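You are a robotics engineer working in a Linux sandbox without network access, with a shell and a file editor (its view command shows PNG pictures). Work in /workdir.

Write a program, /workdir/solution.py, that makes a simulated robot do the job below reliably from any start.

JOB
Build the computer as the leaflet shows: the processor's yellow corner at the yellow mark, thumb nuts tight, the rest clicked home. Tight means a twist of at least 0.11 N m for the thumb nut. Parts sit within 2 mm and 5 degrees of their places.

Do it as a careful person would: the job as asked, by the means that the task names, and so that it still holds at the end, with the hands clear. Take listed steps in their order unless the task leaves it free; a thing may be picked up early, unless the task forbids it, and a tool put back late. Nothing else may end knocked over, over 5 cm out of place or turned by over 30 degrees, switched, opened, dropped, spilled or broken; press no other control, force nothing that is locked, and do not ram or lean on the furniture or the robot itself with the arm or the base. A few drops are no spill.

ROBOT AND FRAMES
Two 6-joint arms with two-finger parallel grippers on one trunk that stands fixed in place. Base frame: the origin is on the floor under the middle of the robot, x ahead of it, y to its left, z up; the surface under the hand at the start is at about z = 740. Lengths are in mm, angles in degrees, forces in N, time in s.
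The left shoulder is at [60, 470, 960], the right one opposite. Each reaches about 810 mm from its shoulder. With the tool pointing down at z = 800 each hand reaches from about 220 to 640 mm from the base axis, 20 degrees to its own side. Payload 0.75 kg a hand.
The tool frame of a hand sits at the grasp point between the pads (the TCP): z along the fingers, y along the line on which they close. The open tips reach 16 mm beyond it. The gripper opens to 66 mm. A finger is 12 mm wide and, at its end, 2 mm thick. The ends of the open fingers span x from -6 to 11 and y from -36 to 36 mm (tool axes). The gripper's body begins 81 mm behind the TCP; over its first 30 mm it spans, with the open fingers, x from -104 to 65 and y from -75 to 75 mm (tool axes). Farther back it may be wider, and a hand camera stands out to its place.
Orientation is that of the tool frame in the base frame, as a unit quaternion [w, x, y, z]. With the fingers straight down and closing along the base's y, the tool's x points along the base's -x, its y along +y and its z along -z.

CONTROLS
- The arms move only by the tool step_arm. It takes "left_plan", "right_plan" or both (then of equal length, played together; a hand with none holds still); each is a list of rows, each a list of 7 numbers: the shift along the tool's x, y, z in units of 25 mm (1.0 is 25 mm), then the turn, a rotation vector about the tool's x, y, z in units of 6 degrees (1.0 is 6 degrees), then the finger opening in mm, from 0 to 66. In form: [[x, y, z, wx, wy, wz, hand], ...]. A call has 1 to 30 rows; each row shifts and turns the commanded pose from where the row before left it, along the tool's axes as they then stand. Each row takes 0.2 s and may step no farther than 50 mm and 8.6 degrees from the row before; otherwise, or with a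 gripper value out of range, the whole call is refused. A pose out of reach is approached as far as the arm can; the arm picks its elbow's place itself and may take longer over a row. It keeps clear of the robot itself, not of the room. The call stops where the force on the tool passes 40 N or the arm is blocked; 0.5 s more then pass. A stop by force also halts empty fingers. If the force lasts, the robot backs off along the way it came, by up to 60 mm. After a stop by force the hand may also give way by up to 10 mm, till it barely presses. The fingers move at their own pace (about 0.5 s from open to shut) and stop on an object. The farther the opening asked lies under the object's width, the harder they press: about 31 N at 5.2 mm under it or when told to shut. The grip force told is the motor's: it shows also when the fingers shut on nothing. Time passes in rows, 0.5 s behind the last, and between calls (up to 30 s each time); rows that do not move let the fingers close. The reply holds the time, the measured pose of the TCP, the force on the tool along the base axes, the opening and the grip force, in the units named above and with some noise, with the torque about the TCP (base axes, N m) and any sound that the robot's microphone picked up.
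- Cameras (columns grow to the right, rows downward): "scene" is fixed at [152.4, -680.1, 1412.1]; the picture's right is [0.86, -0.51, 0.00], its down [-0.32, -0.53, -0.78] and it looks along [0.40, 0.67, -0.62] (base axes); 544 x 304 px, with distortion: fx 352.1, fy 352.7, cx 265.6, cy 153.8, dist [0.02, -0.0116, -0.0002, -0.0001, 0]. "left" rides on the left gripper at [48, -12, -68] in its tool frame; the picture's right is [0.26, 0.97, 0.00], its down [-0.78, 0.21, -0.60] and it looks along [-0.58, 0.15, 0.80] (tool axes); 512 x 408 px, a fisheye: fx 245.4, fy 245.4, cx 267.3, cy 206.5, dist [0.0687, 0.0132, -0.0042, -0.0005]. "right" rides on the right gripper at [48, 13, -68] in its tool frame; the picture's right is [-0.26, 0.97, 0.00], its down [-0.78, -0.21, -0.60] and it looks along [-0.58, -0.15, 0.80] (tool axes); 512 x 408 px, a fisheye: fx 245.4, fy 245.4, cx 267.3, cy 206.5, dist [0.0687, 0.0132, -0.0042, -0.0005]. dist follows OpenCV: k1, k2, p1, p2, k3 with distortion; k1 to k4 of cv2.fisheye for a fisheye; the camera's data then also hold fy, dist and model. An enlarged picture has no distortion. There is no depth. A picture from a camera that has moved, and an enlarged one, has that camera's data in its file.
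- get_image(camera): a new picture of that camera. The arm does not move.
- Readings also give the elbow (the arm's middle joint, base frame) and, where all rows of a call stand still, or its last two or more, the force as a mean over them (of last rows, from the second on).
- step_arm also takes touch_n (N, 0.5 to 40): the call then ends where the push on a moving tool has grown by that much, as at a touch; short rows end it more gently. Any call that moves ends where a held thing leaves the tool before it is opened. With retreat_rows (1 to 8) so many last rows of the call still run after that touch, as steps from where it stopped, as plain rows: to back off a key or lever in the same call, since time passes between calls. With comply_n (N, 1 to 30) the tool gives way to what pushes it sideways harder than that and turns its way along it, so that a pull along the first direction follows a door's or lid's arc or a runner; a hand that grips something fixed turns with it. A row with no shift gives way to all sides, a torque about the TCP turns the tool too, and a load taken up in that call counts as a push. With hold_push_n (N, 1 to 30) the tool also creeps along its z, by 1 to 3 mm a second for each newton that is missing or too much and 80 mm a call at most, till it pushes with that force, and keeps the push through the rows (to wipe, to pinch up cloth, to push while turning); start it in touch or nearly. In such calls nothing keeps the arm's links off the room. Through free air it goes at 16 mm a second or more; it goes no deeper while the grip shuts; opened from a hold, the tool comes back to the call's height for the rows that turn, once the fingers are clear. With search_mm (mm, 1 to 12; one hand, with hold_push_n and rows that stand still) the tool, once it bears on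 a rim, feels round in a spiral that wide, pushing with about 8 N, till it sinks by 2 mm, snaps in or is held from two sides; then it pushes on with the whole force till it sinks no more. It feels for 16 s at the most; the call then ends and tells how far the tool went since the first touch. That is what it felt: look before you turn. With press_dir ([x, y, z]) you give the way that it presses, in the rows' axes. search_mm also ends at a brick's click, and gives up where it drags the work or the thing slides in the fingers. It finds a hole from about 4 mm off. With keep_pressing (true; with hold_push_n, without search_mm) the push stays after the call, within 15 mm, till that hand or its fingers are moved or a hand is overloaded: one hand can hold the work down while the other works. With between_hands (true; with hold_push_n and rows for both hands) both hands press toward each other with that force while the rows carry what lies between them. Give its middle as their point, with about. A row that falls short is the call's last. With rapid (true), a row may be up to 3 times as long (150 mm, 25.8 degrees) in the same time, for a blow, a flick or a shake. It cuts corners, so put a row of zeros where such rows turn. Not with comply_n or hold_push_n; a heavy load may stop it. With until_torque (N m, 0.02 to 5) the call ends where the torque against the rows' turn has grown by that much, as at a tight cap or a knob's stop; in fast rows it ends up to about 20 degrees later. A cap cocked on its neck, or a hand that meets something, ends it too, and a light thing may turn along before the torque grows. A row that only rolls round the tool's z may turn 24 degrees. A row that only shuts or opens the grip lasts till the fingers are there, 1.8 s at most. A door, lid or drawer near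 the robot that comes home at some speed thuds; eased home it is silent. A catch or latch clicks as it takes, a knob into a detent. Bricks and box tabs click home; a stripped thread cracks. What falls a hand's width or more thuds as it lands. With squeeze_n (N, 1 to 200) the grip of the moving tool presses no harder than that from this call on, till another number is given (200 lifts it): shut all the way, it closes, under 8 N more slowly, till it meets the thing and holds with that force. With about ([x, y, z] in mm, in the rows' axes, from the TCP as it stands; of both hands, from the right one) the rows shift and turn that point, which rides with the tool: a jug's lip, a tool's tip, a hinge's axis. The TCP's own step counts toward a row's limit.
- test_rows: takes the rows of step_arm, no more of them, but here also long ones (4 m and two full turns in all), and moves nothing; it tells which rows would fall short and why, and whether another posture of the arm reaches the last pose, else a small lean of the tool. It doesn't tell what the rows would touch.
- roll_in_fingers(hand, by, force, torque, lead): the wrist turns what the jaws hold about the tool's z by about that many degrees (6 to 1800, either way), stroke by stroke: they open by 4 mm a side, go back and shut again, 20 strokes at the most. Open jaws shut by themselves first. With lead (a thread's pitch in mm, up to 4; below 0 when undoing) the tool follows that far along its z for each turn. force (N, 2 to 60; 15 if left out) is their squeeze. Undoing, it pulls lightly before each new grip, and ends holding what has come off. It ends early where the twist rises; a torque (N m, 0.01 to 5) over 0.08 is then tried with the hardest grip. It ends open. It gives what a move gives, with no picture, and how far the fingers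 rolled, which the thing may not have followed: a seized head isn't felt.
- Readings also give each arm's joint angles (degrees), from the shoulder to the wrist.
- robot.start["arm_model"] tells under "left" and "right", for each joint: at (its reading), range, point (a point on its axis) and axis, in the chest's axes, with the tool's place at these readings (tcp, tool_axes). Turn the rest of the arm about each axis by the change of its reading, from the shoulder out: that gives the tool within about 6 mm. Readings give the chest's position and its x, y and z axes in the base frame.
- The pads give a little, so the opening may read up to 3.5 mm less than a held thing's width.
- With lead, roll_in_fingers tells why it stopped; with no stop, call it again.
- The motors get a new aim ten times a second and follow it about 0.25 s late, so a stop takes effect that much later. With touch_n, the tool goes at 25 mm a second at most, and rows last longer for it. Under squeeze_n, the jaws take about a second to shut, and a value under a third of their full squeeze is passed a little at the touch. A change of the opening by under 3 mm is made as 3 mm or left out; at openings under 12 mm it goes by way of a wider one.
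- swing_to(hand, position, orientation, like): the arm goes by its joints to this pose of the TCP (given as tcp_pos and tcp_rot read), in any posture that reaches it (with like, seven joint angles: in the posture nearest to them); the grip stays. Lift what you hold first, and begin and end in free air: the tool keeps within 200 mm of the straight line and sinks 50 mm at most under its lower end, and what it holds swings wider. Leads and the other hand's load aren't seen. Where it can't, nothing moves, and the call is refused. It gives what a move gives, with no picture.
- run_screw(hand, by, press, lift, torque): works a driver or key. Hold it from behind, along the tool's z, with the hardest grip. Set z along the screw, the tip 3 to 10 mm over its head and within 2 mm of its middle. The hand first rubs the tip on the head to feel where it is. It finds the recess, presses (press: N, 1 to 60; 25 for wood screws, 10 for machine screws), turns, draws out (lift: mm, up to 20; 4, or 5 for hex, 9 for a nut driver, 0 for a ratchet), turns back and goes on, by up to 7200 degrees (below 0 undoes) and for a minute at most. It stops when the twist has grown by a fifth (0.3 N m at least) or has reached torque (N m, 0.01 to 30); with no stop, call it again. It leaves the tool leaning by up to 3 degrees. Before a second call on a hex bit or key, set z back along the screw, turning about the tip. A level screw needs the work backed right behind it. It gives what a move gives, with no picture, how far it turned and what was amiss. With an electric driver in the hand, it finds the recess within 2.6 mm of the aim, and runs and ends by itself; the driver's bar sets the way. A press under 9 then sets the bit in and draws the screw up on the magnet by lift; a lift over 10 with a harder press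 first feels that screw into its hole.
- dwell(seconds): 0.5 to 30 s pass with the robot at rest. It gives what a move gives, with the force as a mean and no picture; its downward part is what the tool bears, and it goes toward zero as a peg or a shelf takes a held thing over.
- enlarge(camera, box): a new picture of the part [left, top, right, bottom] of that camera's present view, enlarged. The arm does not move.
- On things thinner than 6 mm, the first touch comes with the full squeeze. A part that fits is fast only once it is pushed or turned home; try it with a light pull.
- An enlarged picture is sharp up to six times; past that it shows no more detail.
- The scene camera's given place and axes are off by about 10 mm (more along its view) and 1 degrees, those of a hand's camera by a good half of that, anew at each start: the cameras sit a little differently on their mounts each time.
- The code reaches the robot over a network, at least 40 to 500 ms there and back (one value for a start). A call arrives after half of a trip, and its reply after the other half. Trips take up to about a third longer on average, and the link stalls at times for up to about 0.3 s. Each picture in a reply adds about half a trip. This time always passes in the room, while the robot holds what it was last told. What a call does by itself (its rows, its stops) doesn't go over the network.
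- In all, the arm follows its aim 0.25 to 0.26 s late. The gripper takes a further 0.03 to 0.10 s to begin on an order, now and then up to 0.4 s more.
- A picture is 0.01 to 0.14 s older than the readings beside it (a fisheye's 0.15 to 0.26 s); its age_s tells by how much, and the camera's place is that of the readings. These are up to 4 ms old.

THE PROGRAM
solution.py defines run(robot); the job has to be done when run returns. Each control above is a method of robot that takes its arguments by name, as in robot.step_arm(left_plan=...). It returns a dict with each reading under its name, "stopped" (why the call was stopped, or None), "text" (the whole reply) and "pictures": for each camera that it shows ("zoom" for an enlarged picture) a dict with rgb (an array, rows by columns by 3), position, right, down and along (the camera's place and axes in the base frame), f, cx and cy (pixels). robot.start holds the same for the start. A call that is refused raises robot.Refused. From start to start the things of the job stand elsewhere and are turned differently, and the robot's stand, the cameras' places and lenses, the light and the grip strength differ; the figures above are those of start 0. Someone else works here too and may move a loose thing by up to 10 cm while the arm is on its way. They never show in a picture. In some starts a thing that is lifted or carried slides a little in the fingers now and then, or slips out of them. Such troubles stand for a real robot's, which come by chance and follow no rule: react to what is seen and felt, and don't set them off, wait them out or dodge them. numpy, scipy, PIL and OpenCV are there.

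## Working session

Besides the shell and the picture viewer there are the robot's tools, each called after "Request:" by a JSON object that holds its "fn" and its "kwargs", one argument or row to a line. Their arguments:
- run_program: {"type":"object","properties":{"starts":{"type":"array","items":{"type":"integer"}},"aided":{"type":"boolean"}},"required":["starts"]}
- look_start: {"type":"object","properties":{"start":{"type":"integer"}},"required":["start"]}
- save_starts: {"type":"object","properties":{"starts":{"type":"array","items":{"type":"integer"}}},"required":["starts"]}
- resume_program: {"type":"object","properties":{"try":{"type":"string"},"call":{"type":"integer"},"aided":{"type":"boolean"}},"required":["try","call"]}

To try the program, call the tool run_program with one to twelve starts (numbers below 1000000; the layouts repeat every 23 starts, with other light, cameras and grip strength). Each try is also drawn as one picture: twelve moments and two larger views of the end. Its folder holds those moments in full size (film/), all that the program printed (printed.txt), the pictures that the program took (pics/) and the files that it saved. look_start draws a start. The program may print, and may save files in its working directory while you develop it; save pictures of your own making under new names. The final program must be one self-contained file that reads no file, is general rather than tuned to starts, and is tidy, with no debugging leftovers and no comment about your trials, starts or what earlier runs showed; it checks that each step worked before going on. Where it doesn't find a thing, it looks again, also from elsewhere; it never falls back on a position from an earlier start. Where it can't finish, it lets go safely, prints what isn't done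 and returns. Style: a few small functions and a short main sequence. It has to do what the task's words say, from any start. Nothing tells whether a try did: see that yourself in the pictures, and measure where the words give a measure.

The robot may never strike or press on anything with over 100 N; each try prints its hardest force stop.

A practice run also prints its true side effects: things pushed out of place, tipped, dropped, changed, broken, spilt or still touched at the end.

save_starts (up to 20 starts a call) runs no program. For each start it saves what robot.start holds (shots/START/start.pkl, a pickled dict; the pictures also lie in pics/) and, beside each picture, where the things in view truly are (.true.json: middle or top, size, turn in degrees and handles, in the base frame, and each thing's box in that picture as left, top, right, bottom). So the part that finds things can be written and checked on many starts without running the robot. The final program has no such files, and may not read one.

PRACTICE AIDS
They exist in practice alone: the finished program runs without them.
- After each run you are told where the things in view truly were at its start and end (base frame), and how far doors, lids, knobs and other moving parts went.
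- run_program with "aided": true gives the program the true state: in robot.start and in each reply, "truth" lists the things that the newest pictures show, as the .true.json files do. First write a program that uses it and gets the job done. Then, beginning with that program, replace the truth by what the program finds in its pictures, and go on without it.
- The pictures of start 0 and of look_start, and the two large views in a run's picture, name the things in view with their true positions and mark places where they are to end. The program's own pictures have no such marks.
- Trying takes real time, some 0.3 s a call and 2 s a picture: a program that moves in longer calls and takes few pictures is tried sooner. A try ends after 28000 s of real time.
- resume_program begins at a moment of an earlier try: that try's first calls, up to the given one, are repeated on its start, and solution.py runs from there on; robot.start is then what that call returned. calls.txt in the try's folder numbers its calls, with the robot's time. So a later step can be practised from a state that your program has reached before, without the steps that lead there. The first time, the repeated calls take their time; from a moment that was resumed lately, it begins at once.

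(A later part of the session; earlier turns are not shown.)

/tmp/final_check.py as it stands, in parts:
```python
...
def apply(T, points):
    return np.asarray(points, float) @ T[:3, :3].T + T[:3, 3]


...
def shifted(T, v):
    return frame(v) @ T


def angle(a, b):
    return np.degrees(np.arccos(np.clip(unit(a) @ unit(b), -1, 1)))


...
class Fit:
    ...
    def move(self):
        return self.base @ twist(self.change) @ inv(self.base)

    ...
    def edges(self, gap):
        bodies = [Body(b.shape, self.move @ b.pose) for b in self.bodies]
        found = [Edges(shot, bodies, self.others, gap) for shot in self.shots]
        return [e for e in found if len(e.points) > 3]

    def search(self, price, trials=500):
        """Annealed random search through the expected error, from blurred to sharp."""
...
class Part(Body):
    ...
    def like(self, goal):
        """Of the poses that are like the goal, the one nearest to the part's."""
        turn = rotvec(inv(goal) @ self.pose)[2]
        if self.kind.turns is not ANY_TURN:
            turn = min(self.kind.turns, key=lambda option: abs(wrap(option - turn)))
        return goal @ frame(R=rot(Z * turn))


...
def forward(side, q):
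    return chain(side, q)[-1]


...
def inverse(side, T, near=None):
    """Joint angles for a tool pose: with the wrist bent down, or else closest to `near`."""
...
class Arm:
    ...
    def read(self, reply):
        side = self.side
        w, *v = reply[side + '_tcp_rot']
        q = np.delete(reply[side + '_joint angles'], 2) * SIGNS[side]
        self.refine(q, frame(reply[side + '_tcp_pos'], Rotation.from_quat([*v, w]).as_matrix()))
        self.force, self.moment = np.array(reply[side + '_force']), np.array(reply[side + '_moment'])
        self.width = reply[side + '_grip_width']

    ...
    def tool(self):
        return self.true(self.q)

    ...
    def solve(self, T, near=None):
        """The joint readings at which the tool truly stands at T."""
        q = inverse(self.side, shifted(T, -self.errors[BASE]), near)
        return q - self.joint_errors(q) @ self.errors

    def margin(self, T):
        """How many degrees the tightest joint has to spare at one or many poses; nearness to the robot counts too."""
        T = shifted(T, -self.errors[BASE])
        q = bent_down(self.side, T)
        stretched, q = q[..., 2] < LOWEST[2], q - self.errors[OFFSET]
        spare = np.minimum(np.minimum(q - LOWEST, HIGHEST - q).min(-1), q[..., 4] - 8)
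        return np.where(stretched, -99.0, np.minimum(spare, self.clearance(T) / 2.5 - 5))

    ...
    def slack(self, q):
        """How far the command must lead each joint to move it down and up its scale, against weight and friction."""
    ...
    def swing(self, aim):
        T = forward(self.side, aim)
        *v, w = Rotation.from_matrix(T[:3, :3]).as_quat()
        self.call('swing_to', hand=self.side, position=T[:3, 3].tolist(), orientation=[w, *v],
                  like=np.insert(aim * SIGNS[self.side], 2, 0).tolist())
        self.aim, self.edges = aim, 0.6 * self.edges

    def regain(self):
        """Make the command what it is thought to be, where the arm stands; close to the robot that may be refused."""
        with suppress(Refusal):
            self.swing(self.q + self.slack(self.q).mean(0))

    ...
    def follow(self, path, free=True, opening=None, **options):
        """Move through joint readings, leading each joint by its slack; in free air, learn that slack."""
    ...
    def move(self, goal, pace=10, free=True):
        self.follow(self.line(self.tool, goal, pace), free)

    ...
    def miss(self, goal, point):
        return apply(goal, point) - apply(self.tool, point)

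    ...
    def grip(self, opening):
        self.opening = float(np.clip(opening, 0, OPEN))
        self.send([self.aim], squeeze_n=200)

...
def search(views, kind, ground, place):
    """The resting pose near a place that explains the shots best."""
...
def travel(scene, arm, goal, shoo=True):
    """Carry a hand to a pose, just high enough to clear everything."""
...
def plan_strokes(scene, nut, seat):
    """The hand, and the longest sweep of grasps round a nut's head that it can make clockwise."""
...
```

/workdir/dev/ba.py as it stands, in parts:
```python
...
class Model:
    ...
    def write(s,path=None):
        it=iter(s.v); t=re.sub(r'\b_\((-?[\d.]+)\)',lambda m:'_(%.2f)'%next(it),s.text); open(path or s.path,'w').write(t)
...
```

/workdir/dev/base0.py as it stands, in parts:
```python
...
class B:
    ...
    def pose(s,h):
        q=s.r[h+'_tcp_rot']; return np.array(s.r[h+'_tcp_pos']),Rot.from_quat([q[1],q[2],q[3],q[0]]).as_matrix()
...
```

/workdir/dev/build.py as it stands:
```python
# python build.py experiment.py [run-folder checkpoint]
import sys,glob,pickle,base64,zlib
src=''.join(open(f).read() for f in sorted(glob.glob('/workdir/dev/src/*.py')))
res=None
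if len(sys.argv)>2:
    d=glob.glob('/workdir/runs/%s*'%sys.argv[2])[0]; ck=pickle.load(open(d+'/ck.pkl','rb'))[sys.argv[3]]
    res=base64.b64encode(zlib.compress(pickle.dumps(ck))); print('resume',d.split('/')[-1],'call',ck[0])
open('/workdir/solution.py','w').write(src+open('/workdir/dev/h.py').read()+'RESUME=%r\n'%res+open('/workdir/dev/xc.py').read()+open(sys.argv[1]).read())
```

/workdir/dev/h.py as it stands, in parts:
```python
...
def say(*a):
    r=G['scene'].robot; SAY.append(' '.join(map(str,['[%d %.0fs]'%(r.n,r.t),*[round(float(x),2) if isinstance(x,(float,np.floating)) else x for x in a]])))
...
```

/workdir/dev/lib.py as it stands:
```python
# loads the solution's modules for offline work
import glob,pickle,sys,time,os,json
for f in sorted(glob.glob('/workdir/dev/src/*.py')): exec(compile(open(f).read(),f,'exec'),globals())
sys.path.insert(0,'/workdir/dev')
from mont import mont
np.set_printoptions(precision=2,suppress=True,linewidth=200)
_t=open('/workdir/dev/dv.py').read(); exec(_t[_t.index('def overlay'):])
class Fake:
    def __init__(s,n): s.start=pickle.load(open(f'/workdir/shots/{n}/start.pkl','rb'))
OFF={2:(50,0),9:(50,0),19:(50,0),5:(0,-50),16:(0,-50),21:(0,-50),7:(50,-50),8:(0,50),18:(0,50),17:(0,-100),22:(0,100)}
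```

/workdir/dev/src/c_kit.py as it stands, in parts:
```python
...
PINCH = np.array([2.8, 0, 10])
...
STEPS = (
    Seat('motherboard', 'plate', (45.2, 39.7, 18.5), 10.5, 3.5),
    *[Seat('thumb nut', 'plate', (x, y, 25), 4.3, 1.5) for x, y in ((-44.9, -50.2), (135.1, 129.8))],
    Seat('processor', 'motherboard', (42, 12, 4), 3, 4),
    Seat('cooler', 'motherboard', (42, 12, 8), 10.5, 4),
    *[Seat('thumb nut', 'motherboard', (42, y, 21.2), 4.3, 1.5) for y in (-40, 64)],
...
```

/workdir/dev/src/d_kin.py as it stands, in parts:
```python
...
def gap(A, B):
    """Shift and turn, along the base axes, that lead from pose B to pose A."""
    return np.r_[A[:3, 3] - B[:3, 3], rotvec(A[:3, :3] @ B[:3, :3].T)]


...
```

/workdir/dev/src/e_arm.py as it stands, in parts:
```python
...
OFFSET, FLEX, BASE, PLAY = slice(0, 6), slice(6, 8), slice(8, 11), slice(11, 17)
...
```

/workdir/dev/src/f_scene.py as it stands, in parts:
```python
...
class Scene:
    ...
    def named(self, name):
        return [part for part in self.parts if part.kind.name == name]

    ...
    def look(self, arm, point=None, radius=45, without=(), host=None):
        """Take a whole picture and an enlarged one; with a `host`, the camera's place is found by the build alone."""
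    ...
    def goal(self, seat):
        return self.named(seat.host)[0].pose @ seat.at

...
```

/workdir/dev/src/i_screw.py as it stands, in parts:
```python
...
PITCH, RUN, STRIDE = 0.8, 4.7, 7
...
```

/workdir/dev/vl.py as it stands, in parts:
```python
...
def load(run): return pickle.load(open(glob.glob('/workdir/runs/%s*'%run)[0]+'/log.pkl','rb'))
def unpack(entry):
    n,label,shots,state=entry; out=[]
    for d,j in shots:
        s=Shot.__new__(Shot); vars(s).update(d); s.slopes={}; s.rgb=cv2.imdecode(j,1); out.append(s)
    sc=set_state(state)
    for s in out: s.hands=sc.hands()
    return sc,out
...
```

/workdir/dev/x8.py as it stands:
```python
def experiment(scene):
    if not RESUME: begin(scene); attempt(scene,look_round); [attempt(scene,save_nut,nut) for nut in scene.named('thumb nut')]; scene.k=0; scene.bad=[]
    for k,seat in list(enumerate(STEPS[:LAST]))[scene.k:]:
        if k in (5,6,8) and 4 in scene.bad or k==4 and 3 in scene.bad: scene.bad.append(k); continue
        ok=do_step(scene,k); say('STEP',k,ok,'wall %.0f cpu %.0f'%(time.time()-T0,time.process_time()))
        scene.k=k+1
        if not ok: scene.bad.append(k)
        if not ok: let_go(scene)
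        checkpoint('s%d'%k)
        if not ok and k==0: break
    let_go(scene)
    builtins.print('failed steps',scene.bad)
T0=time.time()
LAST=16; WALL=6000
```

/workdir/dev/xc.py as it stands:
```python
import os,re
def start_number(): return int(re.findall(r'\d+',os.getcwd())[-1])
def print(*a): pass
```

```bash
cd /workdir/dev; cat > x15.py <<'EOF'
_stroke=stroke
def nut_truth(arm,at):
    r=arm.robot.get_image(camera=arm.side); p=at-arm.errors[BASE]
    c=[t for t in r['truth'] if 'nut' in t['name']]
    if not c: return None
    t=min(c,key=lambda t:np.linalg.norm(np.array(t['centre'][:2])-p[:2]))
    return (t['yaw'],t['centre'][2]) if np.linalg.norm(np.array(t['centre'][:2])-p[:2])<40 else None
def stroke(arm,sweep,careful):
    t=_stroke(arm,sweep,careful)
    lever=-arm.tool[:3,:3]@PINCH
    say('STROKE',t,None if t is None else t+np.cross(lever,arm.force)[2]/1000,nut_truth(arm,apply(sweep[0],PINCH)),np.linalg.norm(arm.miss(sweep[-1],PINCH)))
    return t
def screw(scene, nut, seat, height, host):
    arm, sweep = plan_strokes(scene, nut, seat)
    say('strokes', arm.side, len(sweep) * STRIDE, angle(sweep[0][:3, 2], -Z), height)
    arm.opening = 32
    travel(scene, arm, shifted(sweep[len(sweep) // 2], 30 * Z))
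    scene.look(arm, nut.middle, 35, host=host)
    arm.move(shifted(sweep[len(sweep) // 2], height * Z), 5)
    stiff = []
    while height > -6 and sum(stiff[-8:]) < 2:
        torque = stroke(arm, [shifted(tool, max(0, height) * Z) for tool in sweep], len(stiff) < 2)
        height -= PITCH * STRIDE * (len(sweep) - 1) / 360 * (0.2 if torque is None else 1)
        stiff.append(torque is None or height < 0.5 and torque > 0.17 + 0.008 * height)
        say('HEIGHT',height)
    say('RULE STOP',height)
    try:
        for k in range(4): stroke(arm,sweep,False)
    except Trouble as e: say('EXTRA TROUBLE',e); arm.grip(32); arm.regain()
    arm.grip(32)
    arm.move(shifted(arm.tool, 30 * Z), 6)
    return arm, sum(stiff[-8:]) > 1, height
EOF
sed 's/LAST=16/LAST=7/' x8.py >> x15.py; python build.py x15.py
```

```text
(no output)
```

Request:
{"fn": "run_program", "kwargs": {
  "starts": [417,419,421,422,424,431,434,439],
  "aided": true
}}

```text
start 417: the program ran to its end; ended at 2743 s after 1279 calls; force stops 0; side effects: none; picture: runs/056_start417/film.png
truly, at the start (base frame, mm): green motherboard middle [550.0, 270.0, 775.0], turned -90.0 degrees; processor middle [385.0, 190.0, 760.0], turned -90.0 degrees; copper cooler middle [385.0, 310.0, 766.0], turned -90.0 degrees; thumb nut middle [298.0, 126.0, 748.0], turned 175.0 degrees; thumb nut middle [326.0, 43.0, 756.0], turned -133.0 degrees; thumb nut middle [301.0, -6.0, 748.0], turned 174.0 degrees; thumb nut middle [317.0, -83.0, 753.0], turned -160.0 degrees; cooler fan middle [380.0, -110.0, 755.0], turned -90.0 degrees; purple heat sink middle [365.0, -205.0, 755.0], turned -90.0 degrees; memory stick middle [590.0, -215.0, 768.0], turned -90.0 degrees; memory stick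 middle [590.0, -260.0, 768.0], turned -90.0 degrees; graphics card middle [480.0, -338.0, 787.0], turned -90.0 degrees; sound card middle [415.0, -341.0, 780.0], turned -90.0 degrees; teal drive middle [610.0, -320.0, 798.0], turned -90.0 degrees; teal drive middle [610.0, -380.0, 798.0], turned -90.0 degrees; green power button middle [360.0, -310.0, 761.0], turned -90.0 degrees
truly, at the end (base frame, mm): green motherboard middle [535.0, 54.0, 781.0], turned -90.0 degrees; copper cooler middle [577.0, 66.0, 793.0], turned -90.0 degrees; thumb nut middle [444.0, -35.0, 789.0], turned 140.0 degrees; thumb nut middle [625.0, 144.0, 789.0], turned 79.0 degrees; thumb nut middle [577.0, 118.0, 804.0], turned 94.0 degrees; thumb nut middle [577.0, 14.0, 804.0], turned -179.0 degrees; purple heat sink middle [366.0, -205.0, 755.0], turned -90.0 degrees; memory stick middle [591.0, -216.0, 768.0], turned -90.0 degrees; memory stick middle [591.0, -261.0, 768.0], turned -90.0 degrees; graphics card middle [481.0, -338.0, 787.0], turned -90.0 degrees; sound card middle [416.0, -341.0, 780.0], turned -90.0 degrees; teal drive middle [611.0, -321.0, 798.0], turned -90.0 degrees; teal drive middle [611.0, -381.0, 798.0], turned -90.0 degrees; green power button middle [361.0, -310.0, 761.0], turned -90.0 degrees
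failed steps []

start 419: the program ran to its end; ended at 2692 s after 1220 calls; force stops 0; side effects: none; picture: runs/056_start419/film.png
truly, at the start (base frame, mm): green motherboard middle [550.0, 220.0, 775.0], turned -90.0 degrees; processor middle [385.0, 140.0, 760.0], turned -90.0 degrees; copper cooler middle [385.0, 260.0, 766.0], turned -90.0 degrees; thumb nut middle [316.0, 96.0, 753.0], turned 177.0 degrees; thumb nut middle [380.0, 13.0, 769.0], turned -90.0 degrees; thumb nut middle [380.0, -39.0, 769.0], turned -90.0 degrees; thumb nut middle [380.0, -91.0, 769.0], turned -90.0 degrees; cooler fan middle [380.0, -160.0, 755.0], turned -90.0 degrees; purple heat sink middle [335.0, -440.0, 755.0], turned -43.0 degrees; memory stick middle [590.0, -265.0, 768.0], turned -90.0 degrees; memory stick middle [590.0, -310.0, 768.0], turned -90.0 degrees; graphics card middle [480.0, -388.0, 787.0], turned -90.0 degrees; sound card middle [415.0, -391.0, 780.0], turned -90.0 degrees; teal drive middle [610.0, -370.0, 798.0], turned -90.0 degrees; teal drive middle [610.0, -430.0, 798.0], turned -90.0 degrees; green power button middle [444.0, -287.0, 761.0], turned -3.0 degrees
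truly, at the end (base frame, mm): green motherboard middle [522.0, 12.0, 781.0], turned -79.0 degrees; copper cooler middle [560.0, 33.0, 793.0], turned -79.0 degrees; thumb nut middle [550.0, 83.0, 804.0], turned 23.0 degrees; thumb nut middle [591.0, 119.0, 789.0], turned -131.0 degrees; thumb nut middle [571.0, -19.0, 804.0], turned -155.0 degrees; thumb nut middle [451.0, -93.0, 789.0], turned -151.0 degrees; cooler fan middle [381.0, -160.0, 755.0], turned -90.0 degrees; purple heat sink middle [336.0, -440.0, 755.0], turned -43.0 degrees; memory stick middle [591.0, -265.0, 768.0], turned -90.0 degrees; memory stick middle [591.0, -310.0, 768.0], turned -90.0 degrees; graphics card middle [481.0, -387.0, 787.0], turned -90.0 degrees; sound card middle [416.0, -390.0, 780.0], turned -90.0 degrees; teal drive middle [611.0, -370.0, 798.0], turned -90.0 degrees; teal drive middle [611.0, -430.0, 798.0], turned -90.0 degrees; green power button middle [445.0, -287.0, 761.0], turned -3.0 degrees
failed steps []

start 421: the program ran to its end; ended at 2915 s after 1420 calls; force stops 0; side effects: none; picture: runs/056_start421/film.png
truly, at the start (base frame, mm): green motherboard middle [600.0, 220.0, 775.0], turned -90.0 degrees; processor middle [435.0, 140.0, 760.0], turned -90.0 degrees; copper cooler middle [435.0, 260.0, 766.0], turned -90.0 degrees; thumb nut middle [340.0, 75.0, 748.0], turned -114.0 degrees; thumb nut middle [399.0, 12.0, 756.0], turned 172.0 degrees; thumb nut middle [347.0, -19.0, 748.0], turned -172.0 degrees; thumb nut middle [354.0, -112.0, 748.0], turned 145.0 degrees; cooler fan middle [430.0, -160.0, 755.0], turned -90.0 degrees; purple heat sink middle [415.0, -255.0, 755.0], turned -90.0 degrees; memory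 stick middle [640.0, -265.0, 768.0], turned -90.0 degrees; memory stick middle [640.0, -310.0, 768.0], turned -90.0 degrees; graphics card middle [530.0, -388.0, 787.0], turned -90.0 degrees; sound card middle [465.0, -391.0, 780.0], turned -90.0 degrees; teal drive middle [660.0, -370.0, 798.0], turned -90.0 degrees; teal drive middle [660.0, -430.0, 798.0], turned -90.0 degrees; green power button middle [410.0, -360.0, 761.0], turned -90.0 degrees
truly, at the end (base frame, mm): green motherboard middle [561.0, -35.0, 781.0], turned -75.0 degrees; copper cooler middle [598.0, -12.0, 793.0], turned -75.0 degrees; thumb nut middle [612.0, -63.0, 804.0], turned -79.0 degrees; thumb nut middle [624.0, 75.0, 789.0], turned 92.0 degrees; thumb nut middle [585.0, 38.0, 804.0], turned 150.0 degrees; thumb nut middle [497.0, -146.0, 789.0], turned 155.0 degrees; cooler fan middle [431.0, -160.0, 755.0], turned -90.0 degrees; purple heat sink middle [416.0, -255.0, 755.0], turned -90.0 degrees; memory stick middle [641.0, -265.0, 768.0], turned -90.0 degrees; memory stick middle [641.0, -310.0, 768.0], turned -90.0 degrees; graphics card middle [531.0, -387.0, 787.0], turned -90.0 degrees; sound card middle [466.0, -391.0, 780.0], turned -90.0 degrees; teal drive middle [661.0, -370.0, 798.0], turned -90.0 degrees; teal drive middle [661.0, -430.0, 798.0], turned -90.0 degrees; green power button middle [411.0, -360.0, 761.0], turned -90.0 degrees
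failed steps []

start 422: the program ran to its end; ended at 2535 s after 1100 calls; force stops 0; side effects: none; picture: runs/056_start422/film.png
truly, at the start (base frame, mm): green motherboard middle [550.0, 320.0, 775.0], turned -90.0 degrees; processor middle [385.0, 240.0, 760.0], turned -90.0 degrees; copper cooler middle [385.0, 360.0, 766.0], turned -90.0 degrees; thumb nut middle [315.0, 224.0, 753.0], turned -169.0 degrees; thumb nut middle [356.0, 88.0, 756.0], turned -92.0 degrees; thumb nut middle [302.0, 49.0, 748.0], turned 172.0 degrees; thumb nut middle [318.0, -31.0, 753.0], turned -174.0 degrees; cooler fan middle [380.0, -60.0, 755.0], turned -90.0 degrees; purple heat sink middle [313.0, -120.0, 752.0], turned -90.0 degrees; memory stick middle [590.0, -165.0, 768.0], turned -90.0 degrees; memory stick middle [590.0, -210.0, 768.0], turned -90.0 degrees; graphics card middle [480.0, -288.0, 787.0], turned -90.0 degrees; sound card middle [415.0, -291.0, 780.0], turned -90.0 degrees; teal drive middle [610.0, -270.0, 798.0], turned -90.0 degrees; teal drive middle [610.0, -330.0, 798.0], turned -90.0 degrees; green power button middle [360.0, -260.0, 761.0], turned -90.0 degrees
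truly, at the end (base frame, mm): green motherboard middle [544.0, 74.0, 781.0], turned -88.0 degrees; copper cooler middle [585.0, 88.0, 793.0], turned -88.0 degrees; thumb nut middle [631.0, 166.0, 789.0], turned 98.0 degrees; thumb nut middle [457.0, -20.0, 789.0], turned 82.0 degrees; thumb nut middle [587.0, 35.0, 804.0], turned 94.0 degrees; thumb nut middle [584.0, 139.0, 804.0], turned 30.0 degrees; cooler fan middle [383.0, -61.0, 755.0], turned -90.0 degrees; purple heat sink middle [311.0, -120.0, 751.0], turned -90.0 degrees; memory stick middle [593.0, -167.0, 768.0], turned -90.0 degrees; memory stick middle [592.0, -212.0, 768.0], turned -90.0 degrees; graphics card middle [482.0, -289.0, 787.0], turned -90.0 degrees; sound card middle [417.0, -292.0, 780.0], turned -90.0 degrees; teal drive middle [612.0, -272.0, 798.0], turned -90.0 degrees; teal drive middle [612.0, -332.0, 798.0], turned -90.0 degrees; green power button middle [362.0, -261.0, 761.0], turned -90.0 degrees
failed steps []

start 424: the program ran to its end; ended at 2270 s after 990 calls; force stops 0; side effects: none; picture: runs/056_start424/film.png
truly, at the start (base frame, mm): green motherboard middle [550.0, 270.0, 775.0], turned -90.0 degrees; processor middle [385.0, 190.0, 760.0], turned -90.0 degrees; copper cooler middle [385.0, 310.0, 766.0], turned -90.0 degrees; thumb nut middle [380.0, 115.0, 769.0], turned -90.0 degrees; thumb nut middle [380.0, 63.0, 769.0], turned -90.0 degrees; thumb nut middle [380.0, 11.0, 769.0], turned -90.0 degrees; thumb nut middle [317.0, -58.0, 753.0], turned -153.0 degrees; cooler fan middle [380.0, -110.0, 755.0], turned -90.0 degrees; purple heat sink middle [349.0, -421.0, 755.0], turned 174.0 degrees; memory stick middle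 [590.0, -215.0, 768.0], turned -90.0 degrees; memory stick middle [590.0, -260.0, 768.0], turned -90.0 degrees; graphics card middle [480.0, -338.0, 787.0], turned -90.0 degrees; sound card middle [415.0, -341.0, 780.0], turned -90.0 degrees; teal drive middle [610.0, -320.0, 798.0], turned -90.0 degrees; teal drive middle [610.0, -380.0, 798.0], turned -90.0 degrees; green power button middle [428.0, -241.0, 761.0], turned -86.0 degrees
truly, at the end (base frame, mm): green motherboard middle [525.0, 56.0, 781.0], turned -90.0 degrees; copper cooler middle [567.0, 69.0, 793.0], turned -89.0 degrees; thumb nut middle [614.0, 147.0, 789.0], turned -154.0 degrees; thumb nut middle [567.0, 16.0, 804.0], turned -178.0 degrees; thumb nut middle [435.0, -34.0, 789.0], turned -149.0 degrees; thumb nut middle [567.0, 120.0, 804.0], turned 4.0 degrees; cooler fan middle [381.0, -110.0, 755.0], turned -90.0 degrees; purple heat sink middle [350.0, -421.0, 755.0], turned 174.0 degrees; memory stick middle [591.0, -215.0, 768.0], turned -90.0 degrees; memory stick middle [591.0, -260.0, 768.0], turned -90.0 degrees; graphics card middle [481.0, -337.0, 787.0], turned -90.0 degrees; sound card middle [416.0, -341.0, 780.0], turned -90.0 degrees; teal drive middle [611.0, -320.0, 798.0], turned -90.0 degrees; teal drive middle [611.0, -380.0, 798.0], turned -90.0 degrees; green power button middle [429.0, -241.0, 761.0], turned -87.0 degrees
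failed steps []

start 431: the program ran to its end; ended at 3436 s after 1449 calls; force stops 0; side effects: none; picture: runs/056_start431/film.png
truly, at the start (base frame, mm): green motherboard middle [550.0, 170.0, 775.0], turned -90.0 degrees; processor middle [385.0, 90.0, 760.0], turned -90.0 degrees; copper cooler middle [385.0, 210.0, 766.0], turned -90.0 degrees; thumb nut middle [308.0, 24.0, 748.0], turned -145.0 degrees; thumb nut middle [293.0, -19.0, 747.0], turned 93.0 degrees; thumb nut middle [380.0, -89.0, 769.0], turned -90.0 degrees; thumb nut middle [302.0, -119.0, 751.0], turned 156.0 degrees; cooler fan middle [357.0, -498.0, 755.0], turned 98.0 degrees; purple heat sink middle [365.0, -305.0, 755.0], turned -90.0 degrees; memory stick middle [590.0, -315.0, 768.0], turned -90.0 degrees; memory stick middle [590.0, -360.0, 768.0], turned -90.0 degrees; graphics card middle [480.0, -437.0, 787.0], turned -90.0 degrees; sound card middle [415.0, -441.0, 780.0], turned -90.0 degrees; teal drive middle [610.0, -420.0, 798.0], turned -90.0 degrees; teal drive middle [610.0, -480.0, 798.0], turned -90.0 degrees; green power button middle [360.0, -410.0, 761.0], turned -90.0 degrees
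truly, at the end (base frame, mm): green motherboard middle [523.0, -112.0, 781.0], turned -90.0 degrees; copper cooler middle [564.0, -101.0, 793.0], turned -90.0 degrees; thumb nut middle [611.0, -22.0, 789.0], turned 65.0 degrees; thumb nut middle [565.0, -152.0, 804.0], turned -34.0 degrees; thumb nut middle [433.0, -203.0, 789.0], turned -144.0 degrees; thumb nut middle [564.0, -48.0, 804.0], turned 120.0 degrees; cooler fan middle [358.0, -497.0, 755.0], turned 98.0 degrees; purple heat sink middle [366.0, -304.0, 755.0], turned -90.0 degrees; memory stick middle [591.0, -314.0, 768.0], turned -90.0 degrees; memory stick middle [591.0, -359.0, 768.0], turned -90.0 degrees; graphics card middle [481.0, -437.0, 787.0], turned -90.0 degrees; sound card middle [416.0, -440.0, 780.0], turned -90.0 degrees; teal drive middle [611.0, -419.0, 798.0], turned -90.0 degrees; teal drive middle [611.0, -479.0, 798.0], turned -90.0 degrees; green power button middle [361.0, -409.0, 761.0], turned -90.0 degrees; computer frame middle [522.0, -153.0, 764.0], turned -90.0 degrees
failed steps []

start 434: the program ran to its end; ended at 2920 s after 1320 calls; force stops 0; side effects: none; picture: runs/056_start434/film.png
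truly, at the start (base frame, mm): green motherboard middle [550.0, 270.0, 775.0], turned -90.0 degrees; processor middle [385.0, 190.0, 760.0], turned -90.0 degrees; copper cooler middle [365.0, 362.0, 766.0], turned 12.0 degrees; thumb nut middle [380.0, 115.0, 769.0], turned -90.0 degrees; thumb nut middle [403.0, 77.0, 756.0], turned 59.0 degrees; thumb nut middle [311.0, -18.0, 752.0], turned -146.0 degrees; thumb nut middle [297.0, -120.0, 748.0], turned 151.0 degrees; cooler fan middle [380.0, -110.0, 755.0], turned -90.0 degrees; purple heat sink middle [365.0, -205.0, 755.0], turned -90.0 degrees; memory stick middle [590.0, -215.0, 768.0], turned -90.0 degrees; memory stick middle [590.0, -260.0, 768.0], turned -90.0 degrees; graphics card middle [480.0, -337.0, 787.0], turned -90.0 degrees; sound card middle [415.0, -341.0, 780.0], turned -90.0 degrees; teal drive middle [610.0, -320.0, 798.0], turned -90.0 degrees; teal drive middle [610.0, -380.0, 798.0], turned -90.0 degrees; green power button middle [360.0, -310.0, 761.0], turned -90.0 degrees
truly, at the end (base frame, mm): green motherboard middle [542.0, 53.0, 781.0], turned -90.0 degrees; copper cooler middle [584.0, 66.0, 793.0], turned 90.0 degrees; thumb nut middle [452.0, -35.0, 789.0], turned -162.0 degrees; thumb nut middle [584.0, 117.0, 804.0], turned -56.0 degrees; thumb nut middle [633.0, 143.0, 789.0], turned 138.0 degrees; thumb nut middle [584.0, 13.0, 804.0], turned -144.0 degrees; cooler fan middle [381.0, -110.0, 755.0], turned -90.0 degrees; purple heat sink middle [366.0, -205.0, 755.0], turned -90.0 degrees; memory stick middle [591.0, -215.0, 768.0], turned -90.0 degrees; memory stick middle [591.0, -260.0, 768.0], turned -90.0 degrees; graphics card middle [481.0, -338.0, 787.0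], turned -90.0 degrees; sound card middle [416.0, -341.0, 780.0], turned -90.0 degrees; teal drive middle [611.0, -320.0, 798.0], turned -90.0 degrees; teal drive middle [611.0, -380.0, 798.0], turned -90.0 degrees; green power button middle [361.0, -310.0, 761.0], turned -90.0 degrees
failed steps []

start 439: the program ran to its end; ended at 2430 s after 1233 calls; force stops 0; side effects: none; picture: runs/056_start439/film.png
truly, at the start (base frame, mm): green motherboard middle [600.0, 270.0, 775.0], turned -90.0 degrees; processor middle [435.0, 190.0, 760.0], turned -90.0 degrees; copper cooler middle [435.0, 310.0, 766.0], turned -90.0 degrees; thumb nut middle [361.0, 140.0, 752.0], turned 160.0 degrees; thumb nut middle [383.0, 51.0, 756.0], turned 145.0 degrees; thumb nut middle [362.0, -21.0, 752.0], turned 158.0 degrees; thumb nut middle [385.0, -82.0, 756.0], turned 16.0 degrees; cooler fan middle [430.0, -110.0, 755.0], turned -90.0 degrees; purple heat sink middle [385.0, -400.0, 755.0], turned -117.0 degrees; memory stick middle [640.0, -215.0, 768.0], turned -90.0 degrees; memory stick middle [640.0, -260.0, 768.0], turned -90.0 degrees; graphics card middle [530.0, -338.0, 787.0], turned -90.0 degrees; sound card middle [465.0, -341.0, 780.0], turned -90.0 degrees; teal drive middle [660.0, -320.0, 798.0], turned -90.0 degrees; teal drive middle [660.0, -380.0, 798.0], turned -90.0 degrees; green power button middle [410.0, -310.0, 761.0], turned -90.0 degrees
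truly, at the end (base frame, mm): green motherboard middle [552.0, 70.0, 781.0], turned -84.0 degrees; copper cooler middle [592.0, 87.0, 793.0], turned -84.0 degrees; thumb nut middle [588.0, 138.0, 804.0], turned 134.0 degrees; thumb nut middle [632.0, 169.0, 789.0], turned 105.0 degrees; thumb nut middle [598.0, 34.0, 804.0], turned 129.0 degrees; cooler fan middle [431.0, -110.0, 755.0], turned -90.0 degrees; purple heat sink middle [386.0, -400.0, 755.0], turned -117.0 degrees; memory stick middle [641.0, -215.0, 768.0], turned -90.0 degrees; memory stick middle [641.0, -260.0, 768.0], turned -90.0 degrees; graphics card middle [531.0, -338.0, 787.0], turned -90.0 degrees; sound card middle [466.0, -341.0, 780.0], turned -90.0 degrees; teal drive middle [661.0, -320.0, 798.0], turned -90.0 degrees; teal drive middle [661.0, -380.0, 798.0], turned -90.0 degrees; green power button middle [411.0, -310.0, 761.0], turned -90.0 degrees
failed steps []
```

```bash
cd /workdir/runs; python - <<'EOF'
import glob,re
for f in sorted(glob.glob('056*/say.txt')):
    seq=[]; last=None
    for l in open(f):
        if '] strokes' in l: seq=[]; head=l.split('strokes')[1].strip(); last=None; h=0
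        m=re.search(r'STROKE (\S+) (\S+) (\(.*\)|None) (\S+)',l)
        if m:
            y=eval(m.group(3)); d='?'
            if y and last: d='%d'%((last[0]-y[0]+60)%360-60)
            last=y
            seq.append('%s(%s/%s)'%(d,m.group(1).lstrip('0'),m.group(2).lstrip('0')))
        m=re.search(r'RULE STOP (\S+)',l)
        if m: seq.append('|%s|'%m.group(1))
        if 'EXTRA TROUBLE' in l: seq.append('XT')
        if '] screwed' in l or 'not on its stud' in l and 'EXTRA' not in l: print(f[9:12],head,len(seq),' '.join(seq[-12:]).replace('None/None','S'), 'TROUBLE' if 'stud' in l else '')
EOF
```

```text
417 right 182 0.0 4.7 19 175(.04/.05) 173(.03/.04) 174(.02/.02) 172(.1/.11) 175(.07/.07) 114(.2/.21) 3(.17/.18) |-0.74| 1(.24/.24) 2(.23/.23) 2(.18/.19) 1(.15/.15) 
417 left 105 35.0 4.7 35 10(.08/.09) 1(.06/.07) 1(.13/.14) 1(.11/.12) 0(.13/.14) 1(.13/.14) 1(.17/.18) |-1.83| 1(.16/.17) 1(.16/.17) 0(.15/.16) 1(.14/.15) 
417 left 91 45.0 4.7 39 11(.15/.17) 2(.13/.16) 1(.15/.17) 1(.16/.18) 1(.15/.17) 1(.15/.18) 2(.16/.18) |-1.65| 0(.23/.26) 1(.19/.22) 2(.22/.25) 0(.27/.29) 
417 left 140 35.0 4.7 23 132(.08/.11) 135(.03/.06) 132(.05/.08) 138(.05/.08) 126(.1/.13) 102(.17/.2) 5(.26/.29) |-0.62| 6(.23/.25) 2(.25/.28) 1(.13/.15) 1(.16/.18) 
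419 right 182 0.0 4.7 23 175(.03/.03) 127(.1/.1) 4(.14/.14) 2(.13/.14) 1(.15/.16) 2(.19/.2) 2(.18/.19) |-2.3| 1(.17/.18) 2(.18/.18) 1(.18/.19) 2(.2/.21) 
419 left 126 35.0 4.7 26 121(.05/.09) 120(.05/.08) 120(.07/.1) 120(.11/.14) 44(.16/.18) 1(.17/.19) 2(.19/.21) |-0.85| 1(.14/.15) 1(.09/.1) 2(.23/.24) 1(.2/.22) 
419 right 91 45.0 4.7 37 77(.11/.14) 36(.13/.15) 2(.1/.11) 1(.14/.15) 2(.17/.19) 1(.14/.15) 1(.16/.18) |-1.27| 1(.16/.18) 1(.16/.18) 1(.15/.16) 0(.16/.17) 
419 left 140 35.0 4.7 23 134(.08/.1) 132(.04/.06) 133(.05/.07) 133(.07/.1) 136(.02/.04) 91(.2/.22) 11(.19/.2) |-0.62| 2(.22/.24) 1(.13/.15) 1(.15/.16) 2(.13/.14) 
421 right 182 0.0 4.7 20 171(.06/.06) 169(.08/.08) 176(.05/.05) 171(.05/.04) 133(.09/.09) 8(S) 2(.17/.17) |-0.82| 1(.17/.18) 1(.2/.2) 1(S) 0(S) 
421 left 91 45.0 4.7 16 88(.08/.11) 89(-0.01/.02) 86(.04/.07) 87(.06/.09) 85(.06/.1) 82(.03/.07) 85(.08/.11) 88(.07/.11) 88(.05/.1) 88(.07/.11) 89(.1/.14) 78(.08/.12) TROUBLE
421 left 98 45.0 3.15 21 0(.11/.13) 1(.18/.19) 1(.12/.14) 1(.17/.18) 2(.17/.19) 1(.18/.19) 1(.18/.19) |-0.09| 1(.15/.17) 1(.18/.2) 1(.16/.18) 1(.23/.25) 
421 right 84 45.0 4.7 22 77(.02/.05) 76(.01/.04) 79(.05/.08) 72(.03/.05) 80(.04/.07) 78(.02/.06) 78(.06/.09) 80(.01/.05) 73(.06/.09) 83(.09/.13) 74(.06/.09) 79(.04/.07) TROUBLE
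421 right 98 45.0 2.16 15 90(.06/.08) 86(.14/.17) 20(.17/.19) 1(.05/.05) 1(.14/.15) 1(.18/.2) 1(.23/.25) |0.13| 1(.23/.25) 1(.3/.32) 1(.2/.22) 1(.24/.26) 
421 left 98 45.0 4.7 31 91(.07/.07) 89(.08/.08) 91(.04/.04) 89(.04/.05) 89(.13/.14) 59(.22/.22) 16(.18/.18) |-0.56| 0(.16/.17) 3(.16/.16) 1(.22/.22) 1(.16/.16) 
422 right 168 15.0 4.7 22 157(.07/.07) 160(.08/.08) 162(.04/.04) 140(.15/.15) 3(.17/.17) 2(.09/.09) 2(.21/.21) |-1.38| 2(.17/.17) 1(.24/.24) 1(.25/.25) 2(.23/.23) 
422 left 98 45.0 4.7 31 90(.06/.09) 90(.05/.09) 90(.05/.1) 90(.03/.06) 89(.05/.09) 54(.24/.25) 2(.22/.23) |-0.56| 5(.16/.17) 1(.15/.17) 1(.14/.16) 1(.05/.06) 
422 left 84 45.0 4.7 35 77(.0/.02) 74(.04/.06) 79(.04/.06) 72(.05/.06) 84(.04/.06) 61(.19/.19) 22(.2/.21) |-0.43| 1(.22/.24) 1(.25/.27) 1(.2/.21) 1(.18/.18) 
422 left 140 35.0 4.7 26 134(.02/.03) 126(.07/.09) 102(.11/.13) 10(.19/.21) 2(.15/.17) 1(.15/.16) 1(.17/.18) |-1.51| 2(.18/.19) 1(.16/.18) 1(.15/.16) 1(.13/.15) 
424 right 182 0.0 4.7 19 172(.06/.07) 175(.07/.08) 178(.03/.04) 176(.07/.07) 175(.04/.04) 114(.17/.18) 2(.18/.19) |-0.74| 2(.2/.21) 2(.2/.21) 2(.23/.24) 1(.23/.23) 
424 left 119 35.0 4.7 27 117(.07/.1) 114(.05/.09) 107(.02/.05) 115(.05/.1) 71(.09/.11) 5(.31/.34) 2(.27/.28) |-0.78| 2(.25/.26) 2(.22/.23) 1(.29/.3) 1(.3/.31) 
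424 left 98 45.0 4.7 33 90(.03/.06) 90(.08/.1) 90(.05/.07) 63(.11/.13) 4(.22/.24) 1(.16/.17) 2(.19/.2) |-0.96| 1(.23/.24) 1(.18/.19) 1(.3/.32) 1(.25/.27) 
424 left 154 35.0 4.7 22 150(.04/.06) 149(.01/.03) 150(.03/.05) 149(.07/.09) 139(.15/.17) 34(.22/.23) 1(.21/.23) |-0.85| 2(.27/.28) 2(.27/.29) 1(.3/.32) 2(.23/.24) 
431 right 182 0.0 4.7 24 115(.11/.11) 2(.1/.1) 2(.0/.0) 1(.1/.1) 2(.12/.11) 1(.18/.18) 2(.16/.16) |-2.69| 1(.11/.11) 2(S) 0(S) 0(S) 
431 right 63 45.0 4.7 47 55(.06/.08) 57(.06/.08) 57(.1/.12) 55(.11/.12) 20(.12/.13) 6(.19/.2) 1(.19/.21) |-0.53| 1(.2/.22) 1(.22/.24) 0(.18/.19) 1(.22/.23) 
431 right 161 15.0 4.7 21 153(.03/.03) 152(.07/.07) 152(.07/.07) 151(.03/.03) 152(.07/.07) 82(.2/.2) 2(.17/.17) |-0.78| 1(.1/.1) 2(.13/.13) 1(.11/.11) 1(.15/.15) 
431 right 119 45.0 4.7 26 113(.04/.07) 111(.03/.06) 112(.08/.11) 115(.03/.06) 112(.07/.09) 89(.2/.22) 6(.23/.24) |-0.53| 1(.24/.25) 3(.21/.22) 2(.2/.21) 1(.22/.22) 
434 right 182 0.0 4.7 19 174(.06/.06) 175(.12/.12) 175(.08/.09) 174(.06/.07) 173(.02/.02) 136(.24/.25) 2(.21/.21) |-0.74| 2(.22/.23) 1(.16/.17) 2(.17/.17) 1(.08/.08) 
434 left 98 35.0 4.7 38 3(.13/.14) 1(.14/.15) 1(.14/.15) 1(.17/.18) 1(.12/.13) 1(.13/.14) 1(.19/.2) |-1.97| 1(.21/.22) 1(.19/.2) 1(.19/.2) 0(.22/.23) 
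434 left 84 45.0 4.7 30 79(.03/.05) 70(.09/.11) 78(.04/.06) 74(-0.01/.01) 79(.03/.06) 72(.03/.05) 82(.06/.07) 79(.05/.07) 75(.03/.05) 84(.05/.07) 59(.18/.2) 13(.06/.08) TROUBLE
434 left 84 45.0 1.49 19 1(.14/.16) 1(.18/.19) 0(.14/.15) 1(.15/.17) 1(.15/.17) 1(.14/.15) 0(.18/.2) |-0.91| 1(.17/.19) 1(.17/.19) 0(.18/.19) 1(.18/.2) 
434 left 140 35.0 4.7 23 131(.02/.04) 139(-0.01/.02) 135(.06/.09) 135(.04/.08) 122(.1/.13) 86(.21/.23) 1(.26/.28) |-0.62| 1(.21/.23) 2(.21/.23) 1(.13/.15) 0(S) 
439 right 161 15.0 4.7 25 154(.08/.08) 81(.16/.16) 3(.11/.11) 1(.16/.16) 1(.15/.15) 2(.16/.16) 1(.18/.18) |-2.14| 2(.17/.17) 1(.21/.21) 2(.21/.21) 1(.25/.25) 
439 left 119 35.0 4.7 26 110(.06/.08) 112(.05/.07) 114(.07/.09) 112(.04/.06) 110(.08/.1) 79(.21/.22) 3(.22/.23) |-0.53| 3(.27/.29) 2(.11/.12) 1(.13/.14) 1(.1/.11) 
439 left 91 45.0 4.7 33 86(.06/.07) 86(.03/.05) 84(.01/.02) 84(.08/.08) 79(.16/.18) 37(.19/.2) 2(.17/.18) |-0.53| 1(.17/.18) 2(.18/.19) 1(.25/.27) 1(.25/.25) 
439 left 140 25.0 4.7 24 135(.06/.07) 134(.03/.04) 133(.04/.04) 133(.11/.12) 100(.15/.16) 6(.22/.23) 2(.2/.21) |-0.92| 1(.25/.26) 1(.2/.2) 2(.23/.24) 1(.24/.25) 
```

```bash
cd /workdir/dev; cat src/d_kin.py; cat > t106.py <<'EOF'
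__name__='x'; exec(open('/workdir/dev/vl.py').read())
import re
for f in sorted(glob.glob('/workdir/runs/05[256]*/say.txt')):
    calls=[int(m.group(1)) for l in open(f) if (m:=re.match(r'\[(\d+) \d+s\] TROUBLE the thumb nut is not on its stud',l))]
    if not calls: continue
    L=load(f.split('/')[-2])
    for e in L:
        if e[1]=='trouble' and e[0] in calls:
            sc,_=unpack(e); a=min(sc.arms,key=lambda a:a.tool[2,3])
            print(f.split('/')[-2],e[0],a.side,'q',a.q.round(1),'aim-q',(a.aim-a.q).round(1),'edges',a.edges.round(1).tolist(),'margin %.1f'%a.margin(a.tool))
EOF
python t106.py
```

```text
# ---------------------------------------------------------------- arm kinematics

SHOULDER = {'left': np.array([60.0, 470, 960]), 'right': np.array([60.0, -470, 960])}
SIGNS = {'left': np.array([-1, 1, 1, -1, 1, -1]), 'right': np.ones(6)}
AXES = (Z, Y, Y, Z, Y, Z)
LINKS = np.array([(0, 0, 0), (60, 0, 300), (0, 0, 300), (0, 0, 0), (0, 0, 0), (0, 0, 199.7)])
LOWEST, HIGHEST = np.array([-170, -100, 28, -165, -100, -170]), np.array([170, 69, 153, 165, 120, 170])


def chain(side, q):
    """The frame of each joint, and last that of the tool."""
    frames = [frame(SHOULDER[side])]
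    for turn, axis, link in zip(q, AXES, LINKS):
        R = rot(axis * turn)
        frames.append(frames[-1] @ frame(R @ link, R))
    return frames


def forward(side, q):
    return chain(side, q)[-1]


def jacobian(side, q):
    """Shift (mm) and turn (degrees) of the tool per degree of each joint."""
    *joints, tool = chain(side, q)
    axes = np.array([T[:3, :3] @ axis for T, axis in zip(joints, AXES)])
    arms = tool[:3, 3] - np.array([T[:3, 3] for T in joints])
    return np.hstack([np.radians(np.cross(axes, arms)), axes]).T


def bent_down(side, T):
    """Joint angles with the wrist bent down for one or many tool poses; beyond reach, the elbow is under its range."""
    x, y, z = (T[..., :3, 3] - LINKS[5, 2] * T[..., :3, 2] - SHOULDER[side]).T
    upper, fore, crank = np.hypot(60, 300), 300, heading((300, 60))
    bend = np.arccos(np.clip((x * x + y * y + z * z - upper ** 2 - fore ** 2) / (2 * upper * fore), -1, 0.9627))
    lift = heading((z, np.hypot(x, y))) - heading((upper + fore * np.cos(bend), fore * np.sin(bend)))
    q = [heading((x, y)), lift - crank, np.degrees(bend) + crank]
    M = T[..., :3, :3].swapaxes(-1, -2) @ rot(np.multiply.outer(q[0], Z)) @ rot(np.multiply.outer(q[1] + q[2], Y))
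    x, y, z = M[..., 2, :].T
    return np.stack([*q, heading((x, y)), heading((z, np.hypot(x, y))), heading((-M[..., 0, 2], M[..., 1, 2]))], -1)


def inverse(side, T, near=None):
    """Joint angles for a tool pose: with the wrist bent down, or else closest to `near`."""
    q = bent_down(side, T)
    if near is None:
        return q
    options = q, q * [1, 1, 1, 1, -1, 1] + [0, 0, 0, 180, 0, 180]
    return min((near + wrap(option - near) for option in options), key=lambda option: np.abs(option - near).sum())


def gap(A, B):
    """Shift and turn, along the base axes, that lead from pose B to pose A."""
    return np.r_[A[:3, 3] - B[:3, 3], rotvec(A[:3, :3] @ B[:3, :3].T)]


def between(A, B, share):
    d = gap(B, A) * share
    return frame(A[:3, 3] + d[:3], rot(d[3:]) @ A[:3, :3])


def backed(tool, distance):
    return tool @ frame(-distance * Z)


def aimed(azimuth, tilt, roll=0):
    """Tool orientation whose fingers lean by `tilt` from straight down toward `azimuth`."""
    return rot(Z * azimuth) @ rot(Y * (180 - tilt)) @ rot(Z * roll)
052_start402 863 left q [-32.3  63.6  38.7 -43.5  53.5  68.7] aim-q [-0.1 -2.8  3.4 -1.3 -1.1  2.1] edges [[-0.1, -0.8, 0.8, 0.8, -0.8, -0.8], [0.1, -0.8, 0.8, 0.8, -0.8, -0.8]] margin 5.4
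052_start407 465 left q [-21.4  60.7  48.4 -48.2  60.1 -97.3] aim-q [ 0.1 -0.5 -1.2  0.2  0.1  0.1] edges [[0.0, -0.0, -0.3, -0.1, 0.0, 0.2], [0.0, 0.1, 0.2, -0.1, 0.0, 0.2]] margin 8.2
055_start421 944 right q [ 46.5  66.   32.3 -41.1  53.8  60.3] aim-q [ 0.4 -0.6  0.6 -0.8 -0.2  1.4] edges [[0.1, -0.8, 0.8, 0.2, -0.8, -0.8], [0.2, -0.7, 0.8, 0.2, -0.8, -0.8]] margin 2.9
055_start422 1000 left q [-24.7  65.7  30.5 -29.   78.8  84. ] aim-q [ 1.3 -2.1  2.8 -0.1 -1.4  1.4] edges [[-0.0, -0.8, 0.8, -0.0, -0.8, -0.6], [0.2, -0.8, 0.8, -0.0, -0.8, -0.6]] margin 2.5
055_start428 901 left q [-30.   60.3  33.2 -16.7  85.3  90.6] aim-q [ 1.  -1.9  3.7 -0.2 -2.4  1.2] edges [[-0.2, -0.8, 0.8, -0.1, -0.8, -0.6], [0.1, -0.8, 0.8, -0.1, -0.8, -0.6]] margin 5.2
055_start430 488 left q [-23.3  67.9  27.8 -32.4  70.4  65.9] aim-q [ 0.  -3.   4.2 -0.7 -2.1  1.6] edges [[-0.1, -0.8, 0.8, 0.2, -0.7, -0.8], [-0.0, -0.8, 0.8, 0.2, -0.7, -0.8]] margin -99.0
055_start431 723 right q [ 46.8  64.8  41.  -36.   39.6  49.2] aim-q [-0.1  0.7 -3.5  0.3  0.9 -0.3] edges [[-0.1, 0.7, -0.8, -0.6, 0.5, 0.7], [0.6, 0.8, -0.8, -0.6, 0.5, 0.7]] margin 4.0
056_start421 567 left q [-26.3  66.6  36.7 -41.6  55.3  72.8] aim-q [ 1.2 -1.3 -0.5 -0.4 -0.4  0.7] edges [[0.1, 0.1, 0.1, -0.3, 0.2, 0.2], [0.0, -0.4, 0.1, -0.3, 0.2, 0.2]] margin 2.4
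056_start421 1047 right q [ 45.3  64.8  36.8 -42.7  53.4  62.9] aim-q [ 1.3 -0.2 -1.3 -0.3 -0.5  0.6] edges [[0.2, 0.1, -0.3, -0.0, -0.2, -0.3], [0.1, 0.4, -0.1, -0.0, -0.2, -0.3]] margin 4.1
056_start434 1003 left q [-32.4  61.1  42.2 -41.9  47.2  67.4] aim-q [ 0.5 -0.3  0.2 -0.6 -0.   1.2] edges [[0.2, -0.8, 0.8, 0.7, -0.8, -0.7], [0.3, -0.8, 0.8, 0.7, -0.8, -0.7]] margin 7.8
```

```bash
cd /workdir/dev; cat > t107.py <<'EOF'
__name__='x'; exec(open('/workdir/dev/vl.py').read())
out=[]
for run,call,k in (('055_start428',844,6),('055_start430',438,2),('055_start421',850,5)):
    L=load(run); e=[e for e in L if e[0]<=call and e[1].startswith('inspect')][-1]
    sc,_=unpack(e); seat=STEPS[k]; goal=sc.goal(seat)
    nut=min(sc.named('thumb nut'),key=lambda p:np.linalg.norm(p.pose[:3,3]-goal[:3,3]))
    arm,sweep=plan_strokes(sc,nut,shifted(nut.like(goal),-RUN*Z))
    print(run,e[0],arm.side,len(sweep)*7)
    Q=np.array([arm.solve(t) for t in sweep]); print(Q[::2].round(1)); print('lead',arm.slack(Q[0]).round(1),arm.slack(Q[-1]).round(1))
    out.append((arm.side,Q))
pickle.dump(out,open('sweeps.pkl','wb'))
EOF
python t107.py; grep -c "out of reach" /workdir/runs/055_start428/say.txt; grep "#" /workdir/runs/055_start428/say.txt | awk '{$1=""; print}' | cut -c1-120 | sort | uniq -c | sort -rn | head
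```

```text
055_start428 844 left 168
[[-39.2  60.8  35.2  13.8  85.  -82.4]
 [-39.   56.   44.5  13.5  77.  -69.8]
 [-38.4  52.6  51.3  12.3  70.3 -56.1]
 [-37.6  50.   56.3  10.1  64.8 -41.4]
 [-36.6  48.2  59.8   6.9  60.7 -25.5]
 [-35.3  47.2  61.7   2.6  58.2  -8.6]
 [-34.   46.9  62.2  -2.1  57.6   8.8]
 [-32.7  47.4  61.2  -6.7  58.9  26.1]
 [-31.5  48.7  58.8 -10.6  61.9  42.7]
 [-30.5  50.8  54.8 -13.5  66.5  58.2]
 [-29.8  53.6  49.2 -15.4  72.4  72.5]
 [-29.4  57.5  41.7 -16.2  79.5  85.8]]
lead [[-0.3 -2.1 -0.6 -0.1 -0.4 -0.1]
 [ 0.3 -0.5  0.   0.2 -0.   0.5]] [[-0.3 -2.1 -0.6 -0.5 -0.4 -0.1]
 [ 0.3 -0.5  0.  -0.2 -0.   0.5]]
055_start430 438 left 112
[[-41.7  64.7  35.8  34.   66.  -75. ]
 [-40.   56.9  51.4  32.3  51.3 -64.7]
 [-37.6  52.6  60.   26.3  40.  -48.5]
 [-34.8  50.4  64.4  13.2  32.8 -24.3]
 [-31.7  50.1  65.   -5.7  31.6   6. ]
 [-28.8  51.6  62.  -21.6  36.9  33. ]
 [-26.2  55.1  55.1 -29.8  46.9  51.9]
 [-24.3  61.3  42.7 -32.7  60.2  64.2]]
lead [[-0.3 -2.4 -1.   0.1 -0.2 -0.3]
 [ 0.3 -0.5 -0.2  0.4  0.1  0.3]] [[-0.3 -2.4 -1.  -0.6 -0.2 -0.3]
 [ 0.3 -0.5 -0.2 -0.3  0.1  0.3]]
055_start421 780 right 84
[[ 28.7  66.   34.6  39.7  53.2 -67.5]
 [ 31.4  58.4  49.9  35.9  37.1 -56.2]
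 [ 34.8  55.   56.6  20.4  26.  -31.4]
 [ 38.5  54.5  57.7 -10.2  23.6   9.3]
 [ 42.   56.6  53.5 -33.   31.7  41.9]
 [ 45.1  62.   42.7 -40.7  45.7  58.1]]
lead [[-0.3 -2.4 -0.8  0.1 -0.4 -0.2]
 [ 0.3 -0.7 -0.1  0.4 -0.   0.4]] [[-0.3 -2.4 -0.8 -0.6 -0.3 -0.2]
 [ 0.3 -0.7 -0.1 -0.3 -0.   0.4]]
0
      9  step_arm: heard: snap
```

```bash
cd /workdir/dev; python - <<'EOF'
import pickle,numpy as np
S=pickle.load(open('sweeps.pkl','rb'))
open('x16.py','w').write("SW=%r\n"%[(s,Q.round(2).tolist()) for s,Q in S]+'''
def experiment(scene):
    for side,Q in SW:
        arm=[a for a in scene.arms if a.side==side][0]; Q=np.array(Q); home=arm.q
        mid=Q[len(Q)//2]; T=forward(side,mid)
        arm.swing(inverse(side,shifted(T,100*Z))); arm.swing(mid+arm.slack(mid).mean(0))
        now=len(Q)//2
        for k in range(12):
            arm.follow(list(Q[now::-1])+[Q[0]],opening=32); now=len(Q)-1
            a=gap(forward(side,Q[0]),forward(side,arm.q))[:3]
            arm.follow(list(Q)+[Q[-1]],False,opening=0)
            builtins.print(side,k,a.round(1),gap(forward(side,Q[-1]),forward(side,arm.q))[:3].round(1),arm.edges.mean(0).round(1))
        q=arm.q; arm.swing(arm.aim); builtins.print('resync',arm.q-q)
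        arm.swing(inverse(side,shifted(T,100*Z))); arm.swing(home)
T0=time.time()
LAST=16; WALL=1500
''')
EOF
python build.py x16.py
```

```text
(no output)
```

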